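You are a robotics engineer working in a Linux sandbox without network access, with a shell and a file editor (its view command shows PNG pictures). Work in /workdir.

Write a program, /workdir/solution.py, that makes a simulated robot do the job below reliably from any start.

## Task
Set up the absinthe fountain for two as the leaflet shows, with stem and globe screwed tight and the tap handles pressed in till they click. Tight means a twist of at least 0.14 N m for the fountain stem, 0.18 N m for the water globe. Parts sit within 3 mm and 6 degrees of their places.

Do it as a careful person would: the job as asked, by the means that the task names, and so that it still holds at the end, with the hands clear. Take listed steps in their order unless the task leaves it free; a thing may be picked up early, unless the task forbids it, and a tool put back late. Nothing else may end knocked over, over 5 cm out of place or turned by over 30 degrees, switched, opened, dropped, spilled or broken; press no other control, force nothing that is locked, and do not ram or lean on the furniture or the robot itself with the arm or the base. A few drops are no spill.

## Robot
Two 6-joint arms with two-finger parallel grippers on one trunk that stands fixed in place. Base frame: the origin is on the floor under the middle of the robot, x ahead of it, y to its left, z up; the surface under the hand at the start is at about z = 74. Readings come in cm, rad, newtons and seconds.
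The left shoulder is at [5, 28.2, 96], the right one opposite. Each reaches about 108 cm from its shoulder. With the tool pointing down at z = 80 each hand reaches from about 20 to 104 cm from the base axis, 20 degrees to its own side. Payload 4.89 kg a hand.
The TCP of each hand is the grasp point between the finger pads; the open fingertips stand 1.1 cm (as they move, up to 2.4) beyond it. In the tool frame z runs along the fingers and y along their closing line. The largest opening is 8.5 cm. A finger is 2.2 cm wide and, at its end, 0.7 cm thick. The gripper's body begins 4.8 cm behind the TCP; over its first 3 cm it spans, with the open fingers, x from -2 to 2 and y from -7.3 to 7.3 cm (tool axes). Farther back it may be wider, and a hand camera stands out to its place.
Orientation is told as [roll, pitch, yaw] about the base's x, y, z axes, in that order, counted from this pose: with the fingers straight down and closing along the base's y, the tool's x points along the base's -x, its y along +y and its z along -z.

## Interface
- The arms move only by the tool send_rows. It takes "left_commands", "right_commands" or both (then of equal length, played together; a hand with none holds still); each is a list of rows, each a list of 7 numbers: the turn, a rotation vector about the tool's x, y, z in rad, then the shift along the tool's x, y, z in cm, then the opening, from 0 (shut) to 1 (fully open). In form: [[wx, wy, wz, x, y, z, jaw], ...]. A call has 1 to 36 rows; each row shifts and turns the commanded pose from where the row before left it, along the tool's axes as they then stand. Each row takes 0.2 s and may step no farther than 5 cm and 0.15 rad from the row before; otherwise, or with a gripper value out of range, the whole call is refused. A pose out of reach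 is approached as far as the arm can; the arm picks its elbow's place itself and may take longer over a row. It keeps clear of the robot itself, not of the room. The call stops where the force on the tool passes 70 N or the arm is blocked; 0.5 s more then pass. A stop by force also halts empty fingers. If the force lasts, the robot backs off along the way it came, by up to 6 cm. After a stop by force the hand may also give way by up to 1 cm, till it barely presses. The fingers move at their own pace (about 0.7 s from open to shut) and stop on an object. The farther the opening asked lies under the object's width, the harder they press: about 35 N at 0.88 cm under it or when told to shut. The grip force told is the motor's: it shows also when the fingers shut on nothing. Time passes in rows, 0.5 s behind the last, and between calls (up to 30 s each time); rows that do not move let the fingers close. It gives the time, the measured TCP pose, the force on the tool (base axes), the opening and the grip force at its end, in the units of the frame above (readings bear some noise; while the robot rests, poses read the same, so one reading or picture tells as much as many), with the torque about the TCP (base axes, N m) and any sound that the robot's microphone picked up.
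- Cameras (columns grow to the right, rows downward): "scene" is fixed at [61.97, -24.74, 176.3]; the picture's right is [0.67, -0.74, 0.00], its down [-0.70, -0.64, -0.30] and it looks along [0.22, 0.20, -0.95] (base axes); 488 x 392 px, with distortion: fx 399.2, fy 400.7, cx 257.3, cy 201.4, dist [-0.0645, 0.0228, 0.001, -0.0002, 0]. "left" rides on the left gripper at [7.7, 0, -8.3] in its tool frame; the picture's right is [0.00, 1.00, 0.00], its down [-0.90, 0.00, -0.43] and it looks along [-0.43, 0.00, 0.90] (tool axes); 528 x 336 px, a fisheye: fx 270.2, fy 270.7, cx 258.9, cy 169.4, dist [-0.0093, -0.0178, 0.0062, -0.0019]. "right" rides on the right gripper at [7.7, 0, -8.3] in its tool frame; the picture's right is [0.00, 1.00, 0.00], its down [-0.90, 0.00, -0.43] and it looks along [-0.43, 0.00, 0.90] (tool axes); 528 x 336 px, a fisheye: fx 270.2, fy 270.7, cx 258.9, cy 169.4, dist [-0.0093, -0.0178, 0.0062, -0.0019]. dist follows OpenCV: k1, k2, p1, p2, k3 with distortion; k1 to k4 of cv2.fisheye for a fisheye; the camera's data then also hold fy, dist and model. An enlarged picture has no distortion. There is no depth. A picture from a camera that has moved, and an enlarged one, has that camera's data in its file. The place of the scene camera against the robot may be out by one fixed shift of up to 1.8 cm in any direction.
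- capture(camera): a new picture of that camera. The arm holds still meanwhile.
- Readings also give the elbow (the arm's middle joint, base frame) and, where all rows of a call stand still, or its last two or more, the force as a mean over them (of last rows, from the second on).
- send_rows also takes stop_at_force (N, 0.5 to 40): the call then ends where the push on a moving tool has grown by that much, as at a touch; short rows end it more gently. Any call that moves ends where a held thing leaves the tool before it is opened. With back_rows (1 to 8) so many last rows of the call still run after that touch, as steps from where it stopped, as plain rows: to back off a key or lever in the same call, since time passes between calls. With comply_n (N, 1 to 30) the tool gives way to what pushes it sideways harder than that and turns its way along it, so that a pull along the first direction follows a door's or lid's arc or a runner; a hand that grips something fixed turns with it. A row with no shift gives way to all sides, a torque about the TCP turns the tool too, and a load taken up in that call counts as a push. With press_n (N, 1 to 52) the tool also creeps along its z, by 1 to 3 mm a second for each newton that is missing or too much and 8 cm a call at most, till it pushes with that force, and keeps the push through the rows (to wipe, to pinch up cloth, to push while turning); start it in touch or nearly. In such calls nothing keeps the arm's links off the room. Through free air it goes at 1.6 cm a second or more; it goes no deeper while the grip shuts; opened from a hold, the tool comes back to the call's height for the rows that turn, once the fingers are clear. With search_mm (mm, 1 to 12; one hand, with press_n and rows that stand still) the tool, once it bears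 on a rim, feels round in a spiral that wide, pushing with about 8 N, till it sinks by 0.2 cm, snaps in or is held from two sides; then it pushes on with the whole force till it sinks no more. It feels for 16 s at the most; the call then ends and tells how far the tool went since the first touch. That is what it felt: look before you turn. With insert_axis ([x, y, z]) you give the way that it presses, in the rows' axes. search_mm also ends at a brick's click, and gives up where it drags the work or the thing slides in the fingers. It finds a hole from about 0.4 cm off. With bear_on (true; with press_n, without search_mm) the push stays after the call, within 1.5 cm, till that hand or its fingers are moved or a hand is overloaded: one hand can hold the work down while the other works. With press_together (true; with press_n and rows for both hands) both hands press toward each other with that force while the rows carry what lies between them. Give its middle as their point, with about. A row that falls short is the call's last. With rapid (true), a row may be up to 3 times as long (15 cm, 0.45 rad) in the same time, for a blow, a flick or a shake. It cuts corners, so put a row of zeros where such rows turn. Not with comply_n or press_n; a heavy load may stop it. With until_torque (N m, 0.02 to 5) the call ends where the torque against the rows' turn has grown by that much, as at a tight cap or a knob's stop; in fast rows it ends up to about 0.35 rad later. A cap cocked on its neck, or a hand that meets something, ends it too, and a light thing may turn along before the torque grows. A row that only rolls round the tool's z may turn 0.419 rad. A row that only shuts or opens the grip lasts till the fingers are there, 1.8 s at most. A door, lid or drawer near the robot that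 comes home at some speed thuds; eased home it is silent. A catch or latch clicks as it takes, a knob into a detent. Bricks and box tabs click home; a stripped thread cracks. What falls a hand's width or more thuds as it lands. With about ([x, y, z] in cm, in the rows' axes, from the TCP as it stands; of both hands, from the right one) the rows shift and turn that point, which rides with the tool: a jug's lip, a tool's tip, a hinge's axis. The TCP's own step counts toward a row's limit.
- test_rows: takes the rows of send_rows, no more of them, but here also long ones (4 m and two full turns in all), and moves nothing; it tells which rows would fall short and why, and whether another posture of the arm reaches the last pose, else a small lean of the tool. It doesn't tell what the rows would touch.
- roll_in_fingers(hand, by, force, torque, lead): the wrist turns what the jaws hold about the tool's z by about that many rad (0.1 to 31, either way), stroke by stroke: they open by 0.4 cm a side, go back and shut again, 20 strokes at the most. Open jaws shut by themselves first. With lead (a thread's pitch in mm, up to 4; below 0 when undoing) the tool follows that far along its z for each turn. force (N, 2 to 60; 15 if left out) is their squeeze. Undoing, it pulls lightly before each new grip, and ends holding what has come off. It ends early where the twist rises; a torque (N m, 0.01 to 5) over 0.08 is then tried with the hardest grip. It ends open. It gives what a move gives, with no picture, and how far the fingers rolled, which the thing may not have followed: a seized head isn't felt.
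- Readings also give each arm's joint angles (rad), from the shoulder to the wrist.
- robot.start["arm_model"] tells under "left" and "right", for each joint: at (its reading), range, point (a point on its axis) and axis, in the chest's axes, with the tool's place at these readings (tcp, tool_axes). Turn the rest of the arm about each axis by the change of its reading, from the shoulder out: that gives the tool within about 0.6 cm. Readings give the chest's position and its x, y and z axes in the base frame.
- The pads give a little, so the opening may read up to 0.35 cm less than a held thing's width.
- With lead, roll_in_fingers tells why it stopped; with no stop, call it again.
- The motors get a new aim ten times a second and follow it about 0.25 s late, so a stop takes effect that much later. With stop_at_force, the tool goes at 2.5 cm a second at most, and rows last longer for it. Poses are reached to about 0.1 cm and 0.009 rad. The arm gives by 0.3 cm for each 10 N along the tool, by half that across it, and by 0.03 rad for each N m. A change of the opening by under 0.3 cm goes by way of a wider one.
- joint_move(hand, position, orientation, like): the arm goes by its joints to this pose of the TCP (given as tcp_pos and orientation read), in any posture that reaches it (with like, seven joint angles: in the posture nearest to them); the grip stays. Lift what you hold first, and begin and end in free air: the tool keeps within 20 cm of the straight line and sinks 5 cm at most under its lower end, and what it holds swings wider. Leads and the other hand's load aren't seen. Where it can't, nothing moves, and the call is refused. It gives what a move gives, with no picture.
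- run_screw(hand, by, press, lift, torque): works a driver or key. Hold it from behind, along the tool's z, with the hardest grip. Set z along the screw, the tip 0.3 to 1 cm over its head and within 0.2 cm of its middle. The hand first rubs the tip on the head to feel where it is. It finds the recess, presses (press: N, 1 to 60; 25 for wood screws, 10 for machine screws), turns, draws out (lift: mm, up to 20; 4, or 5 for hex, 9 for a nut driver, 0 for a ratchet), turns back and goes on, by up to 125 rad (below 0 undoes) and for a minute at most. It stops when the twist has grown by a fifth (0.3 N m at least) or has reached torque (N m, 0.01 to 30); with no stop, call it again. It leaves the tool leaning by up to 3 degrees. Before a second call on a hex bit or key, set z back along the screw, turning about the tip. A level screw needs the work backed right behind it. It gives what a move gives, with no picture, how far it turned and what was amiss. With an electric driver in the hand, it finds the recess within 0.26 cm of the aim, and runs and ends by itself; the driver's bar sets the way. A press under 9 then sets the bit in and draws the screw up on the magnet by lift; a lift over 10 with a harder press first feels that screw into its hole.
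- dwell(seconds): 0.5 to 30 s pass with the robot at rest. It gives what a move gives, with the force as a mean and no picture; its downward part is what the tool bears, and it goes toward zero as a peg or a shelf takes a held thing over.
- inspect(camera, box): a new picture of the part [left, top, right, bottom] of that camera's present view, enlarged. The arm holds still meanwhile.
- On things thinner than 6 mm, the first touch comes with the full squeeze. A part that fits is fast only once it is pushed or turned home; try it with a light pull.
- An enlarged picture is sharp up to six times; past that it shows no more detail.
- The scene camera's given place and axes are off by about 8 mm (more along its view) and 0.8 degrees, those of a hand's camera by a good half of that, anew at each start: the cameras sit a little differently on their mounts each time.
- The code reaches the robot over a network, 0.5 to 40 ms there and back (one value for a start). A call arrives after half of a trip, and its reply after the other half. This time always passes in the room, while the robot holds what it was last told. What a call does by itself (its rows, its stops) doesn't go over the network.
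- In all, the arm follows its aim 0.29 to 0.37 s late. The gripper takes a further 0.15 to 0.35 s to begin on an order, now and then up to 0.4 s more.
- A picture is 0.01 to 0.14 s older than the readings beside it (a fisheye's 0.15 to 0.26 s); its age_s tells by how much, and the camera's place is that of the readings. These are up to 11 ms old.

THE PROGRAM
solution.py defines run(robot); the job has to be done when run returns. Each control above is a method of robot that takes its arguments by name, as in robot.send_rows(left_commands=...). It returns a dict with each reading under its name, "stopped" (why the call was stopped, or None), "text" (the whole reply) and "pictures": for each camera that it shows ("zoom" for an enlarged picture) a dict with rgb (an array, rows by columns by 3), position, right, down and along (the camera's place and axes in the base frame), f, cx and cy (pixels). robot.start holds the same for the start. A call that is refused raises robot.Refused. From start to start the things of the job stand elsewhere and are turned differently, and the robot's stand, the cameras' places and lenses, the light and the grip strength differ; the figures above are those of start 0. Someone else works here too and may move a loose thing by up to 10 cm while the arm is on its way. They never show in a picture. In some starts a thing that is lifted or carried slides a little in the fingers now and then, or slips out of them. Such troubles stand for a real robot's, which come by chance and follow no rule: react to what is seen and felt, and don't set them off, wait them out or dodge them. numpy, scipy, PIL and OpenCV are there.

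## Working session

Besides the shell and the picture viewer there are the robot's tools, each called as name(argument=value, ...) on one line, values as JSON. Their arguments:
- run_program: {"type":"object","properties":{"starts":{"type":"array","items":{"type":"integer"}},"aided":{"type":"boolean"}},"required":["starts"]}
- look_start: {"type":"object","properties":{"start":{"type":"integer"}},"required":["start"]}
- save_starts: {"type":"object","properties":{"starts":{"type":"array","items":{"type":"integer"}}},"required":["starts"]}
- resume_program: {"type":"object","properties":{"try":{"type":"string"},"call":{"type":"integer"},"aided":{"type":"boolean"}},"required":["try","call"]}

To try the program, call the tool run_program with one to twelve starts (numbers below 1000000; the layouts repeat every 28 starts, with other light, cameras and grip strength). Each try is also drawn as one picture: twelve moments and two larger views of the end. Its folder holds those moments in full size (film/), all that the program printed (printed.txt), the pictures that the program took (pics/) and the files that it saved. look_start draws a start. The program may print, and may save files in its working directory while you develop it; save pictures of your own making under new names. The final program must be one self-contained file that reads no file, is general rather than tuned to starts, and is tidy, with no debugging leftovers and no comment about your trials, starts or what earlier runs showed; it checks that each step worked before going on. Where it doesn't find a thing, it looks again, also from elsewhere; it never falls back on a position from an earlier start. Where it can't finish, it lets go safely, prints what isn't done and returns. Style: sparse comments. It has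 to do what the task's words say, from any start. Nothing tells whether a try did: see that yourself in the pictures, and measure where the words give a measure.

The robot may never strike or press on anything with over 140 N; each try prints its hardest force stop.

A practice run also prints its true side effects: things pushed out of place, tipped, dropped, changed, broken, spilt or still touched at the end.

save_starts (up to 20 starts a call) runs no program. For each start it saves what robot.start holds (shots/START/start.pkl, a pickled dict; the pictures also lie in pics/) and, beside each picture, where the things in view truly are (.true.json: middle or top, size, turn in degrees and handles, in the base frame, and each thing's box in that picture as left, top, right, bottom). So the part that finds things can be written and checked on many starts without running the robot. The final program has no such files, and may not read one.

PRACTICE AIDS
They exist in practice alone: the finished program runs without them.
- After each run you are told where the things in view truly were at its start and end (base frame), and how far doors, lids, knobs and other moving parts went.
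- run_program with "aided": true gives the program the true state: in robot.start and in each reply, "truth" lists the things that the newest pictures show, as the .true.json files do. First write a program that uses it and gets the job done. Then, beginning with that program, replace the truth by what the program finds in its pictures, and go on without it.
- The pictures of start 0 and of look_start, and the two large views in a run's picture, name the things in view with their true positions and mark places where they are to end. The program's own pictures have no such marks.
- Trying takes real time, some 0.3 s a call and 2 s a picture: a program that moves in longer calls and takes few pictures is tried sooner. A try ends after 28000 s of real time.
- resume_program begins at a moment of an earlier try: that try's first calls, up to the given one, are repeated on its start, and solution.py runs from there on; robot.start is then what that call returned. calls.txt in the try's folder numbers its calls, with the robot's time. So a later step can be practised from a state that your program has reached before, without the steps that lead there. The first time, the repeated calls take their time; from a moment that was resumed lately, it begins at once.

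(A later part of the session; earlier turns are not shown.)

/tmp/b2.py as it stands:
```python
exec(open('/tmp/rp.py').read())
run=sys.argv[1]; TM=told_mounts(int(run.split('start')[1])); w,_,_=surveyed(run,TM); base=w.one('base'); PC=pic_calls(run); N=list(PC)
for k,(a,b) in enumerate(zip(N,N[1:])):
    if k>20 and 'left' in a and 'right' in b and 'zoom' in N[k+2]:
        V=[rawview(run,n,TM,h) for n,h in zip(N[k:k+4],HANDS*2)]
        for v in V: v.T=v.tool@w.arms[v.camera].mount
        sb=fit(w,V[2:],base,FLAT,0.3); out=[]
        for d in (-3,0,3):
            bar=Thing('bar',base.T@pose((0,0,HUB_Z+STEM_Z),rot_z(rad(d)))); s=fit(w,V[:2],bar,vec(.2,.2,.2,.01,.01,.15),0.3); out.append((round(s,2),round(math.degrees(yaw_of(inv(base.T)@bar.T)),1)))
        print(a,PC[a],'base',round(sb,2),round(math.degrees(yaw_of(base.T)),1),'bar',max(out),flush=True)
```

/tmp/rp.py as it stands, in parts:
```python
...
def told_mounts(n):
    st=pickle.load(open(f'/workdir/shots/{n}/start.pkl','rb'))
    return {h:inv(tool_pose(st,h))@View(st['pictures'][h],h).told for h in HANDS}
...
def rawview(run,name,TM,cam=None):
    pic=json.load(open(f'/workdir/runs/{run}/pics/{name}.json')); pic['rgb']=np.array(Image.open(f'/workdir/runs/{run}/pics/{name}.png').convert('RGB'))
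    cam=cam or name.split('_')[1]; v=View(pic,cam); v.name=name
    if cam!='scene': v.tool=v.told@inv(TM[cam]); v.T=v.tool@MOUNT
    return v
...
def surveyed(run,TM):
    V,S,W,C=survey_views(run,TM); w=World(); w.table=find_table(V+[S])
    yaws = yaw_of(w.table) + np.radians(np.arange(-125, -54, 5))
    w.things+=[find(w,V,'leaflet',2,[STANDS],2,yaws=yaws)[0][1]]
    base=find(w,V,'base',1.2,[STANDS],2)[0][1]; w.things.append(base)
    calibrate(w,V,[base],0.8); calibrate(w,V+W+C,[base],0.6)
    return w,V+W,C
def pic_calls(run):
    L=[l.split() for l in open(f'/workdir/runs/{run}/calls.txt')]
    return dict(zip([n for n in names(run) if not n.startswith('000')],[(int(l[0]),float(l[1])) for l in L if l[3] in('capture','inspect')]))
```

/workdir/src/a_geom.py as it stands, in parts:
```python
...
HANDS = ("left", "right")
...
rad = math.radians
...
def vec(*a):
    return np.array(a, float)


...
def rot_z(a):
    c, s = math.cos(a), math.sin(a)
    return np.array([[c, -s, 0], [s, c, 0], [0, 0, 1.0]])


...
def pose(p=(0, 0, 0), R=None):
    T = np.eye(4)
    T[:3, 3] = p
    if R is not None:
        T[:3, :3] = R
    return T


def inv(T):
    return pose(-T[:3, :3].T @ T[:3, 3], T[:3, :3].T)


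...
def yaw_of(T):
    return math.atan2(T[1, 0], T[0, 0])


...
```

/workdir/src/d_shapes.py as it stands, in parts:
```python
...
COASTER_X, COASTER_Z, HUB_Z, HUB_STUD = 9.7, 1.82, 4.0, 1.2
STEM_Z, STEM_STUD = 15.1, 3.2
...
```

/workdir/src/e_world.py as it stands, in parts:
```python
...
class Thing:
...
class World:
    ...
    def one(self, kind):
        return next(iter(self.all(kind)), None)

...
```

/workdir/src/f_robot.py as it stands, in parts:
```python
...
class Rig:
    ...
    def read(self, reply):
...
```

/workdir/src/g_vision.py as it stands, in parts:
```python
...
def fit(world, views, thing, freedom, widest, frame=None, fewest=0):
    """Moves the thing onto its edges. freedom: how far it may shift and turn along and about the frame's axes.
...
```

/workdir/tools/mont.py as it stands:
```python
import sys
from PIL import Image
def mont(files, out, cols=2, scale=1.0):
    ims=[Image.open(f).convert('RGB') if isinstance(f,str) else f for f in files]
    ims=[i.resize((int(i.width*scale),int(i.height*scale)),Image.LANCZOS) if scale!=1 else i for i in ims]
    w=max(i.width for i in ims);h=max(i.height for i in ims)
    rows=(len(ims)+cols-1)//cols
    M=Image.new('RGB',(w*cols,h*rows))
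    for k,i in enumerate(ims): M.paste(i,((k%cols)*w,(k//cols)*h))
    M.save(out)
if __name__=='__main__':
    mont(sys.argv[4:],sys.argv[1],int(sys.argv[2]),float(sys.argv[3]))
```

```bash
cd /workdir; sed -n 165,240p src/d_shapes.py; sed -n 140,196p src/g_vision.py; cat src/f_robot.py
```

```text
def quarter(x, y, r, start):
    return [(x + r * math.cos(a), y + r * math.sin(a)) for a in np.linspace(start, start - math.pi / 2, 5)]


TABLE_Z = 74.0
COASTER_X, COASTER_Z, HUB_Z, HUB_STUD = 9.7, 1.82, 4.0, 1.2
STEM_Z, STEM_STUD = 15.1, 3.2
BAR_Z, SOCKET_X, PIN = 2.2, 6.4, 1.6
GLOBE_Z, BASKET_DEPTH, BASKET_Z, LID_PLUG = 13.5, 3.05, 3.9, 0.6
GLASS_Z, SPOON_Z, SPOON_OFFSET, SUGAR = 10.6, 0.2, 2.65, 1.6

SHAPES = {
    "table": Shape([
        Prism([(35, -53), (35, 53), (-35, 53), *quarter(-24, -42, 11, -math.pi / 2)[::-1]], -0.05, 0.05),
    ], step=3),
    "base": Shape([
        Prism(mirrored(quarter(-11.8, 2.8, 2.7, math.pi) + quarter(9.5, 0.5, 5, math.pi / 2)), 0, 1.8),
        Lathe([(3.4, 1.8), (3.4, 2.18), (1.58, 3), (1.2, HUB_Z)], [(3.4, 2.18), (1.58, 3), (1.2, HUB_Z)]),
        Lathe([(0.37, HUB_Z), (0.37, HUB_Z + HUB_STUD)]),
        *[Lathe([(2.9, 1.8), (2.9, COASTER_Z)], [(2.9, COASTER_Z)], pose((x, 0, 0))) for x in (-COASTER_X, COASTER_X)],
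    ], step=0.7),
    "stem": Shape([
        Lathe([(1.2, 0), (1.2, 1.4), (0.8, 2.2), (1.28, 5.1), (0.8, 9.3), (0.8, 10.2), (1.17, 10.8), (1.17, STEM_Z)],
              [(1.2, 0), (1.17, STEM_Z)]),
        Lathe([(0.37, STEM_Z), (0.37, STEM_Z + STEM_STUD)], [(0.3, STEM_Z + STEM_STUD)]),
    ], turns=0, step=0.4),
    "bar": Shape([
        Lathe([(1.8, 0), (1.8, BAR_Z)], [(1.8, 0), (1.8, BAR_Z), (0.46, BAR_Z)]),
        *[Lathe([(1, 0), (1, BAR_Z)], [(1, 0), (1, BAR_Z), (0.66, BAR_Z)], pose((x, 0, 0)))
          for x in (-SOCKET_X, SOCKET_X)],
        rod(0.49, -5.6, 5.6, 1.32), rod(0.36, 7.4, 9.5, 1.33), rod(0.36, -9.5, -7.4, 1.33),
        *[Lathe([(0.36, 0), (0.36, 1.2)], at=pose((x, 0, 0))) for x in (-COASTER_X, COASTER_X)],
    ], turns=2, step=0.4),
    "handle": Shape([
        Lathe([(0.46, 0), (0.55, 0.15), (0.55, PIN)], [(0.46, 0)]),
        Lathe([(0.85, PIN), (0.85, 1.9), (0.4, 2.1)], [(0.85, PIN), (0.85, 1.9)]),
        Slab(2.56, 0.6, 2.15, 3.8, 0.21),
    ], turns=2, step=0.22),
    "globe": Shape([
        Lathe([(1.7, 0), (1.7, 1.75)], [(1.7, 0)]),
        Lathe([(1.7, 1.8), (3.57, 2.68), (4.1, 3.25), (4.65, 4.2), (5.07, 5.6), (5.1, 6.8), (4.85, 8.8), (4.1, 10),
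               (2.8, 11.3), (2.8, 11.7)], [(5.08, 5.62), (5.12, 6.18)]),
        Lathe([(2.93, 11.7), (2.93, 13.42), (2.8, GLOBE_Z)], [(2.93, 11.7), (2.93, 13.42), (2.6, GLOBE_Z)]),
    ], turns=0, step=0.6, core=[(0, 0, 0.7), (2.8, 0, 12.5), (-2.8, 0, 12.5), (0, 2.8, 12.5), (0, -2.8, 12.5)]),
    "basket": Shape([
        Lathe([(2.45, 0), (2.45, BASKET_DEPTH)], [(2.45, 0)]),
        Lathe([(2.9, BASKET_DEPTH), (2.9, BASKET_Z)], [(2.9, BASKET_DEPTH), (2.9, BASKET_Z), (2.15, BASKET_Z)]),
    ], turns=0),
    "lid": Shape([
        Lathe([(2.1, 0), (2.1, LID_PLUG)]),
        Lathe([(2.9, LID_PLUG), (2.9, 0.9), (1, 1.9), (0.5, 2), (0.5, 2.4), (0.9, 2.7), (0.9, 3.6), (0.5, 4)],
              [(2.9, LID_PLUG), (2.9, 0.9), (0.9, 2.7), (0.9, 3.6), (0.5, 4)]),
    ], turns=0, step=0.4),
    "glass": Shape([
        Lathe([(2.55, 0), (2.55, 0.3), (0.76, 0.95), (0.69, 1.85), (0.9, 2.5), (1.75, 3.55), (1.88, 4), (2.25, 7.2),
               (2.9, GLASS_Z)], [(2.55, 0), (2.9, GLASS_Z - 0.05)]),
    ], turns=0, core=[(0, 0, 2.5), (0, 0, 4), (2.4, 0, 9), (-2.4, 0, 9), (0, 2.4, 9), (0, -2.4, 9)]),
    "spoon": Shape([
        Prism(mirrored([(-6.95, 1), (-6.75, 1.45), (-6.25, 1.7), (-0.5, 1.7), (1, 0.58), (1.01, 0.39), (6.6, 0.63),
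                        (6.96, 0.3)]), 0, SPOON_Z),
    ], [loop(rectangle(x, x + 1.2, y - 0.15, y + 0.15), SPOON_Z)
        for x, ys in ((-4.62, (-0.8, 0, 0.8)), (-2.82, (-0.8, 0, 0.8)), (-1.12, (-0.4, 0.4))) for y in ys], step=0.45),
    "sugar": block(SUGAR, SUGAR, SUGAR, turns=4, step=0.25),
    "board": Shape([Prism(rectangle(-10.5, 10.5, -5, 5), 0, 1.2)]
                   + [Lathe([(0.33, 1.2), (0.33, 2.2)], at=pose((x, 0, 0))) for x in (-6.5, 5)], step=1),
    "drying block": block(10.4, 4.8, 2, turns=2, step=0.7),
    "spoon rest": Shape([Prism(rectangle(x - 0.5, x + 0.5, -5.5, 5.5), 0, 1.2) for x in (-3.75, 3.75)]
                        + [Prism(rectangle(-3.25, 3.25, -1.3, 1.3), 0, 0.5)], turns=2, step=0.7),
    "leaflet": Shape([
        Prism([(0, 0), (19.3, 0), (16, 26.5), (15.3, 26.5)], -21.4, 21.4, pose(R=vec((0, 0, 1), (1, 0, 0), (0, 1, 0))),
              edged=False),
    ], [[(-21, 0, 0), (21, 0, 0), (21, 15.3, 26.5), (-21, 15.3, 26.5), (-21, 0, 0)]], step=1.5,
        core=[(x, 0.577 * z, z) for z in (1, 9) for x in (-20, 20, 0, -10, 10)]),
}
        keep &= np.linalg.norm(P[:, :2] - centre[:2], axis=1) < reach
    for leaflet in world.all("leaflet"):
        Q = apply(inv(leaflet.T), P)
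        keep &= (Q[:, 1] < -0.5) | (np.abs(Q[:, 0]) > 22 + 0.15 * Q[:, 1])
    return P[keep]


def outline(world, view, thing):
    """The thing's edge points that this picture shows, in the thing's frame."""
    eye = view.T[:3, 3]
    step = max(0.5 * thing.shape.step, 3 / view.scale(thing.middle()))
    P, D = thing.shape.edges(apply(inv(thing.T), eye), step)
    W = apply(thing.T, P)
    shows = view.pixels(view.project(W), np.linalg.norm(W - eye, axis=1))[1] & ((W - eye) @ view.T[:3, 2] > 1)
    P, D, W = P[shows], D[shows], W[shows]
    way = unit(eye - thing.middle())
    for blocker in world.things:
        ahead = (blocker.middle() - thing.middle()) @ way
        aside = norm(blocker.middle() - thing.middle() - max(ahead, 0) * way)
        if blocker is not thing and aside < blocker.shape.radius + thing.shape.radius and len(W):
            ways = np.arange(max(0.25, ahead - blocker.shape.radius - thing.shape.radius),
                             ahead + blocker.shape.radius + thing.shape.radius, 0.25 + 0.03 * blocker.shape.radius)
            probes = (W[:, None] + unit(eye - W)[:, None] * ways[:, None]).reshape(-1, 3)
            shows = (blocker.distance(probes, 0.05).reshape(len(W), -1) > 0).all(1)
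            P, D, W = P[shows], D[shows], W[shows]
    return P, D


def match_edges(view, P, D, width):
    """For edge points: the way to the picture's edge in cm, how sure that is, and its gradient by the point."""
    Q = (P - view.T[:3, 3]) @ view.T[:3, :3]
    uv = view.lens(Q)
    J = np.stack([view.lens(Q + 0.01 * e) - uv for e in np.eye(3)], -1) / 0.01
    t = np.einsum("nij,nj->ni", J, D @ view.T[:3, :3])
    scale = view.scale(P.mean(0))
    facing = np.linalg.norm(t, axis=1) > 0.15 * scale
    t = unit(t + 1e-9)
    n = t[:, ::-1] * [1, -1]
    sigma = max(width * scale, 1.0)
    blur = 0.8 * 2 ** int(np.clip(math.log2(sigma / 2.2), 0, 3))
    half = math.ceil(2.5 * sigma / blur) + 2
    offsets, sides = np.arange(-half, half + 1) * blur, vec(-2, 0, 2) * blur
    at = uv[:, None, None] + t[:, None, None] * sides[:, None, None] + n[:, None, None] * offsets[:, None]
    at = at.reshape(len(P), -1, 2).astype(np.float32)
    L = cv2.remap(view.layer(smooth, blur), at, None, cv2.INTER_LINEAR, borderMode=cv2.BORDER_REPLICATE)
    L = L.reshape(len(P), 3, -1, 3) / LEVELS
    across = np.linalg.norm((L[:, :, 2:] - L[:, :, :-2]).mean(1), axis=-1) / 3.46
    lengthwise = np.linalg.norm(L[:, 2, 1:-1] - L[:, 0, 1:-1], axis=-1) / 6.93
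    a, b, c = across[:, :-2], across[:, 1:-1], across[:, 2:]
    d = offsets[2:-2] + blur * 0.5 * (a - c) / np.minimum(a - 2 * b + c, -1e-6)
    clear = np.maximum(b - 1.5 * lengthwise[:, 1:-1] - 0.006, 0) * ((b >= a) & (b >= c))
    clear = clear / (clear + 0.025)
    k = np.arange(len(P)), (clear * np.exp(-0.5 * np.minimum((d / sigma) ** 2, 50))).argmax(1)
    sure = clear[k] * facing * view.pixels(uv, np.linalg.norm(Q, axis=1))[1]
    return np.where(sure > 0, d[k], 0) / scale, sure, np.einsum("ni,nij->nj", n, J) / scale, Q, sigma / scale




# ---------------------------------------------------------------- moving and looking

# Seconds till fingers that have lost their load show it by their opening.
FINGER_TIME = 0.7


def eased(length, top, gain):
    """Fractions of a way, with steps that grow and shrink by gain and stay under top."""
    n = 1
    while True:
        steps = np.minimum(np.minimum(np.arange(1, n + 1), np.arange(n, 0, -1)) * gain, top)
        if steps.sum() >= length:
            return np.cumsum(steps) / steps.sum()
        n += 1


class Rig:
    """latched: whether the last sound of a catch was that of taking, not of coming loose."""

    def __init__(self, robot, world):
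        self.robot, self.world, self.arms, self.latched = robot, world, world.arms, False
        self.read(robot.start)

    def listen(self, reply):
        for sound in re.findall(r"\b(snap|click|pop)", " ".join(re.findall("heard.*", reply.get("text") or ""))):
            self.latched = sound != "pop"
        return reply

    def read(self, reply):
        self.listen(reply)
        for hand, arm in self.arms.items():
            arm.T, arm.width = tool_pose(reply, hand), reply[hand + "_gripper_width"]
            arm.force = vec(*reply.get(hand + "_mean force", reply[hand + "_ft_force"]))
            arm.torque = vec(*reply[hand + "_ft_torque"])
            if arm.load is not None:
                arm.load.T = arm.T @ arm.grip
            if arm.aim is None or norm((arm.aim - arm.T)[:3, 3]) > 1.5 or angle_between(arm.aim, arm.T) > 0.08:
                arm.aim = arm.T

    def check_loads(self):
        for arm in self.arms.values():
            if arm.load is not None and arm.width < arm.opening + 0.13:
                thing, arm.load = arm.load, None
                raise Lost(thing, "slipped out of the fingers")

    def follow(self, ways, still=2, **options):
        """Sends the hands through their lists of poses; returns why it stopped early, if it did."""
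        rows, count = {}, max(map(len, ways.values())) + still
        for hand, poses in ways.items():
            arm = self.arms[hand]
            steps = [inv(a) @ b for a, b in zip([arm.aim, *poses], poses)]
            steps += [np.eye(4)] * (count - len(steps))
            jaw = min(1.0, arm.opening / FULL_OPENING)
            rows[hand] = [[*rotvec(D[:3, :3]).tolist(), *D[:3, 3].tolist(), jaw] for D in steps]
        for first in range(0, count, 36):
            reply = self.robot.send_rows(**{h + "_commands": r[first:first + 36] for h, r in rows.items()}, **options)
            for hand, poses in ways.items():
                if reply["stopped"]:
                    self.arms[hand].aim = None
                elif poses:
                    self.arms[hand].aim = poses[min(first + 35, len(poses) - 1)]
            self.read(reply)
            if "left the tool" in (reply["stopped"] or ""):
                self.read(self.robot.dwell(seconds=FINGER_TIME))
            self.check_loads()
            if reply["stopped"]:
                break
        return reply["stopped"]

    def line(self, hand, goal, speed=2.0, still=2, **options):
        A = self.arms[hand].aim
        d, w = goal[:3, 3] - A[:3, 3], rotvec(A[:3, :3].T @ goal[:3, :3])
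        poses = [pose(A[:3, 3] + s * d, A[:3, :3] @ rot(s * w)) for s in eased(max(norm(d), 32 * norm(w)), speed, 0.7)]
        return self.follow({hand: poses}, still, **options)

    def shift(self, hand, d, speed=2.0, **options):
        return self.line(hand, shifted(self.arms[hand].aim, d), speed, **options)

    def travel(self, hand, goal):
        if not any(self.reach(hand, goal, self.world.but(seed=seed)) for seed in range(4)):
            raise Trouble(f"there is no free way for the {hand} arm")

    def reach(self, hand, goal, world):
        """Takes the hand to a pose, if there is a free way in that world."""
        arm = self.arms[hand]
        path = world.route(hand, arm.T, goal, arm.gape(), arm.carried())
        if path is None:
            return False
        path[0] = joints_for(hand, arm.aim)[0]
        poses = []
        for a, b in zip(path, path[1:]):
            T = arm_at(hand, np.linspace(a, b, 17))[0]
            turn = Rotation.from_matrix(T[1:, :3, :3] @ T[:-1, :3, :3].transpose(0, 2, 1)).magnitude()
            length = 16 * max(np.linalg.norm(np.diff(T[:, :3, 3], axis=0), axis=1).max(), 32 * turn.max())
            poses += list(arm_at(hand, a + np.outer(eased(length, 4.4, 1.5 if arm.load is None else 1.0), b - a))[0])
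        stopped = self.follow({hand: poses}, still=3)
        if stopped:
            raise Trouble(f"the {hand} arm was stopped on its way: {stopped}")
        arm.aim = pose(arm.T[:3, 3], arm.aim[:3, :3])
        return True

    def settle(self, hand, point, goal, within=0.06, tries=4):
        """Shifts the hand till a point of the tool frame is at the goal, sideways."""
        arm = self.arms[hand]
        for _ in range(tries):
            miss = goal - apply(arm.T, point)
            if norm(miss[:2]) < within and abs(miss[2]) < 2.5 * within:
                break
            self.follow({hand: [shifted(arm.aim, 0.85 * miss)]})

    def jaws(self, hand, opening):
        self.arms[hand].opening = opening
        self.follow({hand: []}, still=1)

    def view(self, camera, picture):
        view = View(picture, camera)
        if camera != "scene":
            arm = self.arms[camera]
            view.tool, view.T, view.opening = arm.T, arm.T @ arm.mount, arm.width
        view.others = [part for arm in self.arms.values() if arm.hand != camera for part in arm.parts()]
        return view

    def capture(self, camera):
        return self.view(camera, self.listen(self.robot.capture(camera=camera))["pictures"][camera])

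    def zoom(self, hand, points):
        """A picture of the points from where the hand is, enlarged as far as they allow."""
        lens = self.view(hand, self.robot.start["pictures"][hand])
        uv = np.clip(lens.project(points), 0, lens.size)
        half = max(0.56 * np.ptp(uv, axis=0).max() + 8, 37)
        if half > 150:
            return self.capture(hand)
        centre = np.clip((uv.min(0) + uv.max(0)) / 2, half, lens.size - half)
        box = np.r_[centre - half, centre + half].round().astype(int).tolist()
        return self.view(hand, self.listen(self.robot.inspect(camera=hand, box=box))["pictures"]["zoom"])
```

```bash
cd /workdir; cat runs/028_start45/printed.txt; python /tmp/calls.py 028_start45 262 380 | cut -c1-220; cat /tmp/calls.py; ls runs/028_start45 | head
```

```text
At the globe: the globe cannot be put down as it sits in the fingers
At the spoon: the spoon slipped out of the fingers
At the sugar: the sugar cannot be put down as it sits in the fingers
At the sugar: the sugar has been shifted
At the sugar: the sugar slipped out of the fingers
The fountain is set up.
615 262:i0.0 263:s2.3 264:s4.8 265:s1.2 266:s4.0 267:s3.8 268:s5.9 269:s1.4 270:c0.0 271:c0.1 272:i0.0 273:i0.0 274:s5.8 275:i0.1 276:s3.8 277:s1.2 278:s1.5 279:s4.6 280:s6.3
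661 281:s5.7 282:i0.0 283:i0.1 284:s6.5 285:s5.4 286:s4.6 287:i0.0 288:i0.1 289:s1.7 290:s1.2 291:s1.2 292:s1.2 293:s4.1 294:s1.5 295:s3.8 296:s3.8 297:s4.7 298:c0.0 299:c0.0 300:i0.1
696 301:i0.0 302:s4.3 303:i0.0 304:s3.8 305:s1.3 306:s2.0 307:s2.4 308:s4.7 309:s5.6 310:i0.1 311:i0.0 312:s1.9 313:s1.2 314:i0.0 315:i0.1 316:s1.3 317:s1.3 318:s1.2 319:s1.2 320:s2.6
776 321:s1.2 322:s1.3 323:s5.4 324:s9.1 325:s1.8 326:s4.8 327:s1.5 328:s8.2 329:s2.3 330:s4.8 331:s1.5 332:s7.4 333:s1.2 334:s4.8 335:s1.4 336:s7.9 337:s1.2 338:s4.8 339:s1.6 340:s7.5
853 341:s2.4 342:s4.9 343:s1.2 344:s1.4 345:s7.8 346:s2.1 347:s4.8 348:s1.6 349:s9.1 350:s1.2 351:s4.8 352:s1.4 353:s9.5 354:s1.8 355:s4.8 356:s1.2 357:s1.5 358:s9.0 359:s1.9 360:s4.8
897 361:s1.2 362:s1.8 363:s7.8 364:s1.5 365:s4.8 366:s1.2 367:s1.6 368:s6.0 369:s0.8 370:s1.3 371:s4.0 372:s3.8 373:c0.0 374:c0.1 375:i0.0 376:i0.0 377:s3.6 378:s4.3 379:i0.0 380:i0.1

import sys
L=[l.split() for l in open(f'/workdir/runs/{sys.argv[1]}/calls.txt')]
a,b=int(sys.argv[2]),int(sys.argv[3])
prev=0;out=[]
for l in L:
    n,t,name=int(l[0]),float(l[1]),l[3]
    if a<=n<=b: out.append(f"{n}:{name[0]}{t-prev:.1f}")
    prev=t
    if n%20==0 and out: print(f'{t:.0f}',' '.join(out)); out=[]
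print(' '.join(out))
calls.txt
film
film.png
pics
printed.txt
solution.py
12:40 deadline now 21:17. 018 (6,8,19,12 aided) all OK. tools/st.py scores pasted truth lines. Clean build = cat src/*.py
```

```bash
cd /workdir; sed -n 84,124p src/g_vision.py; sed -n 1,62p src/i_plan.py; sed -n 280,306p src/i_plan.py; head -3 runs/028_start45/calls.txt; sed -n 322,326p runs/028_start45/calls.txt | cut -c1-300
```

```text
def candidates(world, views, kind, rest, cells, step, count, yaws=None):
    """The likeliest poses of a shape that rests over one of the cells, with their scores."""
    shape = SHAPES[kind]
    skin = apply(rest, shape.skin)
    upright = abs(rest[2, 2]) > 0.999
    reach = np.hypot(skin[:, 0], skin[:, 1]).max()
    if yaws is None:
        span = 2 * math.pi / (max(shape.turns, 1) if upright else 1)
        yaws = [0.0] if upright and not shape.turns else np.arange(0, span, min(1.2 * step / reach, 0.4))
    outer = skin[spread(skin, 12)]
    probes, slop = (apply(rest, shape.core), 0.8 + step / 2) if shape.core else (outer, 0.4 * step)
    anchors = cells + UP * min(apply(rest, shape.middle)[2], skin[:, 2].min() + 2.5)
    cells = cells[covered(views, anchors, 1.5 if shape.core else step) & well_seen(world, views, anchors)]
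    turns = np.array([rot_z(a) for a in yaws])
    cell, turn = (a.ravel() for a in np.indices((len(cells), len(yaws))))
    misses = np.zeros(len(cell))
    for k, point in enumerate(probes):
        if len(cell):
            misses = misses + ~covered(views, cells[cell] + (turns @ point)[turn], slop)
            keep = misses <= 0.15 * k + 0.5
            cell, turn, misses = cell[keep], turn[keep], misses[keep]
    for point in [*outer, apply(rest, shape.middle)]:
        if len(cell):
            P = cells[cell] + (turns @ point)[turn]
            keep = world.distance(P, np.full(len(P), 0.1), floor=False) > -0.1 - step / 2
            keep &= world.from_rim(P) > (-0.4 if world.one("base") else -3)
            cell, turn = cell[keep], turn[keep]
    if not len(cell):
        return []
    p, R = cells[cell], turns[turn]
    origin, R = p + R @ rest[:3, 3], R @ rest[:3, :3]
    score = edge_score(views, shape, R, origin, 0.6 * step)
    found = []
    while len(found) < count and score.max() > 0.1:
        k = score.argmax()
        found.append((score[k], pose(origin[k], R[k])))
        alike = np.einsum("nij,ij->n", R, R[k]) > (1 if shape.turns < 2 and len(yaws) > 1 else -9)
        score[(np.linalg.norm(p - p[k], axis=1) < 0.4 * reach + 2 * step) & alike] = 0
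    return found




# ---------------------------------------------------------------- choosing grips

class Hold:
    """Where the pads take a thing: the contact's place and width, and how far past it the pads end.
    down: the pitch along which that is measured; flush: the pads are first lowered onto what it lies on;
    rough: the width is only a bound; frame: the axes, within the thing's own, in which all this is given."""

    def __init__(self, z, width, reach, x=0.0, azimuths=(0,), pitches=(0, 12, *range(22, 87, 8)), squeeze=1.0,
                 play=1.0, liked=35, merit=0.0, down=0, flush=False, rough=False, frame=pose()):
        self.point, self.width, self.flush, self.rough = apply(frame, (x, 0, z)), width, flush, rough
        self.shut, self.open = 0 if rough else max(width - squeeze, 0), min(width + 2 * play, FULL_OPENING)
        self.least = 0.3 if rough else max(self.shut + 0.14, width - 0.45)
        tip = fingertip(width)
        pad = np.mgrid[-1.1:1.1:23j, 0:0:1j, tip - 3.75:tip:76j].reshape(3, -1).T
        self.grips = []
        for azimuth, pitch, roll in itertools.product(azimuths, pitches, (0, math.pi)):
            R = tool_axes(rad(azimuth), rad(pitch), roll)
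            depth = pad @ R.T @ tool_axes(rad(azimuth), rad(down))[:, 2]
            contact = pad[np.abs(depth.max() - depth - reach) < 0.05].mean(0)
            self.grips.append((self, frame @ pose((x, 0, z) - R @ contact, R), merit - 0.02 * abs(pitch - liked)))


HOLDS = {
    "stem": [Hold(13.2, 2.3, 1.6, play=1.3)],
    "bar": [Hold(1.25, 3.35, 1.0, azimuths=(-22.5, 22.5), play=0.95), Hold(1.25, 3.6, 1.0, play=0.8, merit=-2)],
    "handle": [Hold(3.1, 0.6, 0.85, play=0.9, liked=25, merit=1.5), Hold(3.1, 2.54, 0.85, azimuths=(90,), play=0.7)],
    "globe": [Hold(12.6, 5.8, 1.0, pitches=range(14, 105, 8), play=1.35)],
    "basket": [Hold(3.5, 5.8, 0.75, squeeze=0.6, liked=20)],
    "lid": [Hold(3.15, 1.8, 0.95, squeeze=0.7, play=0.8, liked=25)],
    "glass": [Hold(10.2, 5.7, 1.3, squeeze=0.6, play=1.4, liked=50)],
    "spoon": [Hold(0.1, 0.95, 0.8, x=2.4, azimuths=(0, 180), play=0.7, merit=0.3),
              Hold(0.1, 3.4, 0.8, x=-6.3, play=0.6),
              Hold(0.25, 0.95, 0.1, x=2.4, azimuths=(0, 180), play=0.7, merit=-3, flush=True),
              Hold(0.25, 3.4, 0.1, x=-5.6, play=0.6, merit=-3, flush=True)],
    "sugar": [Hold(0.95, 1.6, 0.7, pitches=(0, 12, 22, 30, *range(36, 87, 4)), squeeze=0.4, play=0.7)],
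}
# Further holds for a part that has toppled.
FALLEN_HOLDS = {
    "bar": [Hold(0, 1.0, 0.7, x=3.4, azimuths=(0, 180), pitches=(0, 12, 24), play=0.8, liked=0,
                 frame=pose((0, 0, 1.32), rot([a, 0, 0]))) for a in (math.pi / 2, -math.pi / 2)],
    "handle": [Hold(3.0, 2.54, 0.35, azimuths=(90,), pitches=range(60, 115, 9), down=106, play=0.7),
               Hold(3.1, 0.6, 0.85, pitches=range(32, 100, 9), down=68, play=0.9)],
    "globe": [Hold(0.85, 3.2, 0.9, pitches=range(94, 150, 9), down=180, liked=110, merit=-3)],
}
# Heights over a part's place: where it starts to enter, and where it is let go.
ENTRY = {"stem": HUB_STUD, "bar": STEM_STUD, "handle": PIN, "globe": STEM_STUD - BAR_Z, "basket": BASKET_DEPTH,
         "lid": LID_PLUG}
RELEASE = {"basket": 0.45, "spoon": 0.08, "sugar": 0.08}
LIFT, HOVER = 2.5, 1.5
# Tilts and heights at which a toppled part may be let go: it comes to stand from them, or at least onto its side.
RIGHTING = {"stem": [(0, 0), (0, 0.8)], "glass": [(0, 0), (0, 0.8)], "bar": [(35, 0), (45, 0), (55, 0)],
            "basket": [(0, 0), (20, 0), (82, 0)], "lid": [(0, 0), (25, 0), (40, 0)]}
# The twist that counts as tight, and that aimed at: more on the stem, or it would turn on with the globe.
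TWIST = {"stem": (0.14, 0.33), "globe": (0.18, 0.255)}
# A twist beyond any that the stem's thread holds, how far back from its stop the stem is still tight,
# and how much of a turn the arm's give takes up.
FIRM, STEM_PLAY, WIND_UP = 0.3, rad(8), rad(0.8)
TURN = math.pi / 12




def plan_again(world, thing, whim, both_ways):
    """A grip on a part that sits on its place; both_ways: with room to turn it a little to either side."""
    stances = Stances(world, thing, thing.T, 0.0)
    if both_ways:
        stances.score = np.min([np.roll(stances.score, n, -1) for n in (-1, 0, 1)], 0)
    return best_plan(world, thing, stances, stances, whim, thing.kind in TWIST and not both_ways)


def best_turn(world, arm, goal, rise):
    """Of the poses that look like the goal, the one to which the hand best brings its load as it sits."""
    stances = Stances(world, arm.load, goal, rise, [(arm.plan.hold, inv(arm.grip), 0.0)])
    worth = (stances.score + 0.2 * stances.arcs())[HANDS.index(arm.hand), 0]
    if not np.isfinite(worth).any():
        raise Trouble(f"the {arm.load.kind} cannot be put down as it sits in the fingers")
    return stances.poses[np.argmax(worth - [0.5 * angle_between(T, arm.T) for T in stances.tools[0]])]


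def free_arc(world, arm, axis):
    """How far the hand can turn its load clockwise about an upright axis, with the fingers shut or open."""
    poses = np.array([turned(arm.T, -k * TURN * UP, axis) for k in range(10)])
    near, hold = world.touching(arm.load), arm.plan.hold
    free = np.r_[True, np.abs(np.diff(joints_for(arm.hand, poses), axis=0)).max(1) < 0.7]
    for opening in (hold.width, hold.open):
        free &= room_along(world, arm.hand, poses, -0.6 * UP, opening, near, [arm.load]).min(1) > world.margin / 2
    return TURN * np.cumprod(free[1:]).sum()
1 1.2 s send_rows
2 3.3 s send_rows
3 3.3 s capture
322 698.4 s send_rows
323 703.8 s send_rows
324 712.9 s send_rows
325 714.7 s send_rows
326 719.5 s send_rows
```

```bash
cd /workdir; export OMP_NUM_THREADS=1; cat > /tmp/b3.py <<'E'
exec(open('/tmp/rp.py').read())
run='028_start45'; PC=pic_calls(run)
for n,c in PC.items():
    if 130<c[0]<400: print(n,c,end='; ')
E
timeout 100 python /tmp/b3.py; timeout 400 python /tmp/b2.py 028_start45
```

```text
170_left (140, 349.8); 171_right (141, 349.9); 172_zoom (142, 349.9); 173_zoom (143, 349.9); 177_zoom (146, 358.6); 178_right (147, 358.6); 181_left (150, 367.2); 182_right (151, 367.3); 183_zoom (152, 367.3); 184_zoom (153, 367.3); 186_zoom (155, 372.1); 195_zoom (163, 390.4); 196_zoom (164, 390.4); 201_zoom (169, 395.6); 202_zoom (170, 395.6); 209_zoom (176, 412.1); 210_zoom (177, 412.1); 214_left (181, 421.1); 215_right (182, 421.1); 216_zoom (183, 421.2); 217_zoom (184, 421.2); 220_zoom (186, 426.3); 229_zoom (195, 447.9); 230_zoom (196, 447.9); 237_zoom (202, 454.6); 238_zoom (203, 454.6); 245_zoom (210, 470.0); 246_zoom (211, 470.1); 251_left (215, 480.5); 252_right (216, 480.5); 253_zoom (217, 480.6); 254_zoom (218, 480.6); 256_zoom (220, 485.1); 265_zoom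 (228, 505.2); 266_zoom (229, 505.2); 272_zoom (235, 511.9); 273_zoom (236, 511.9); 282_zoom (244, 529.4); 283_zoom (245, 529.5); 287_left (249, 539.7); 288_right (250, 539.8); 289_zoom (251, 539.8); 290_zoom (252, 539.8); 292_zoom (254, 546.3); 300_zoom (261, 568.4); 301_zoom (262, 568.4); 310_left (270, 591.8); 311_right (271, 591.9); 312_zoom (272, 591.9); 313_zoom (273, 591.9); 315_zoom (275, 597.8); 322_zoom (282, 620.9); 323_zoom (283, 621.0); 328_zoom (287, 637.5); 329_zoom (288, 637.6); 340_left (298, 660.8); 341_right (299, 660.8); 342_zoom (300, 660.9); 343_zoom (301, 660.9); 345_zoom (303, 665.2); 352_zoom (310, 685.1); 353_zoom (311, 685.1); 356_zoom (314, 688.2); 357_zoom (315, 688.3); 420_left (373, 888.6); 421_right (374, 888.7); 422_zoom (375, 888.7); 423_zoom (376, 888.7); 426_zoom (379, 896.6); 427_zoom (380, 896.7); 430_left (383, 905.0); 431_right (384, 905.0); 432_zoom (385, 905.0); 433_zoom (386, 905.1); 437_zoom (389, 913.0); 438_zoom (390, 913.0); 441_left (393, 920.8); 442_right (394, 920.9); 443_zoom (395, 920.9); 444_zoom (396, 920.9); 446_zoom (398, 926.1); 075_left (60, 129.7) base 0.62 -89.9 bar (np.float64(0.11), 4.6)
170_left (140, 349.8) base 0.55 -90.1 bar (np.float64(0.12), 6.1)
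181_left (150, 367.2) base 0.57 -90.1 bar (np.float64(0.11), 6.5)
214_left (181, 421.1) base 0.59 -90.1 bar (np.float64(0.37), -0.1)
251_left (215, 480.5) base 0.58 -90.1 bar (np.float64(0.36), 0.6)
287_left (249, 539.7) base 0.6 -90.1 bar (np.float64(0.35), 0.4)
310_left (270, 591.8) base 0.6 -90.1 bar (np.float64(0.35), 0.3)
340_left (298, 660.8) base 0.55 -90.0 bar (np.float64(0.37), 1.2)
420_left (373, 888.6) base 0.57 -90.1 bar (np.float64(0.35), 3.0)
430_left (383, 905.0) base 0.59 -90.1 bar (np.float64(0.36), 3.2)
441_left (393, 920.8) base 0.57 -90.1 bar (np.float64(0.35), 4.2)
471_left (422, 972.7) base 0.58 -90.1 bar (np.float64(0.36), 2.9)
504_left (454, 1025.0) base 0.56 -90.2 bar (np.float64(0.38), 3.4)
531_left (480, 1074.7) base 0.61 -90.1 bar (np.float64(0.37), 2.7)
565_left (513, 1132.9) base 0.57 -90.1 bar (np.float64(0.36), 3.4)
578_left (526, 1153.8) base 0.58 -90.1 bar (np.float64(0.36), 3.1)
633_left (579, 1256.4) base 0.55 -90.1 bar (np.float64(0.37), 3.1)
663_left (609, 1307.3) base 0.55 -90.1 bar (np.float64(0.36), 4.1)
690_left (635, 1366.2) base 0.53 -90.2 bar (np.float64(0.38), 3.0)
698_left (643, 1378.0) base 0.55 -90.1 bar (np.float64(0.36), 2.6)
742_left (685, 1469.8) base 0.53 -90.1 bar (np.float64(0.39), 3.0)
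779_left (722, 1531.0) base 0.54 -90.1 bar (np.float64(0.37), 3.5)
794_left (736, 1554.8) base 0.53 -90.1 bar (np.float64(0.37), 3.5)
```

```bash
cd /workdir; export OMP_NUM_THREADS=1; cat > /tmp/b4.py <<'E'
exec(open('/tmp/rp.py').read())
run='028_start45'; TM=told_mounts(45); w,_,_=surveyed(run,TM); base=w.one('base')
for a,b in (('282_zoom','283_zoom'),('352_zoom','353_zoom'),('356_zoom','357_zoom'),('426_zoom','427_zoom'),('437_zoom','438_zoom')):
    V=[rawview(run,n,TM,h) for n,h in zip((a,b),HANDS)]
    for v in V: v.T=v.tool@w.arms[v.camera].mount
    out=[]
    for d in (-3,0,3):
        bar=Thing('bar',base.T@pose((0,0,HUB_Z+STEM_Z),rot_z(rad(d)))); s=fit(w,V,bar,vec(.2,.2,.2,.01,.01,.15),0.25); out.append((round(float(s),2),round(math.degrees(yaw_of(inv(base.T)@bar.T)),1)))
    print(a,out)
E
timeout 300 python /tmp/b4.py; cd runs/028_start45/pics; python /workdir/tools/mont.py /workdir/view/m45.png 3 0.8 352_zoom.png 353_zoom.png 356_zoom.png 357_zoom.png 426_zoom.png 427_zoom.png
```

```text
282_zoom [(0.44, -2.1), (0.59, -0.3), (0.47, 1.1)]
352_zoom [(0.33, -0.8), (0.36, -0.3), (0.28, 4.2)]
356_zoom [(0.34, -0.6), (0.36, -0.3), (0.26, 4.0)]
426_zoom [(0.25, -0.9), (0.42, 2.8), (0.43, 3.0)]
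437_zoom [(0.25, -1.4), (0.31, 1.1), (0.41, 3.2)]
```

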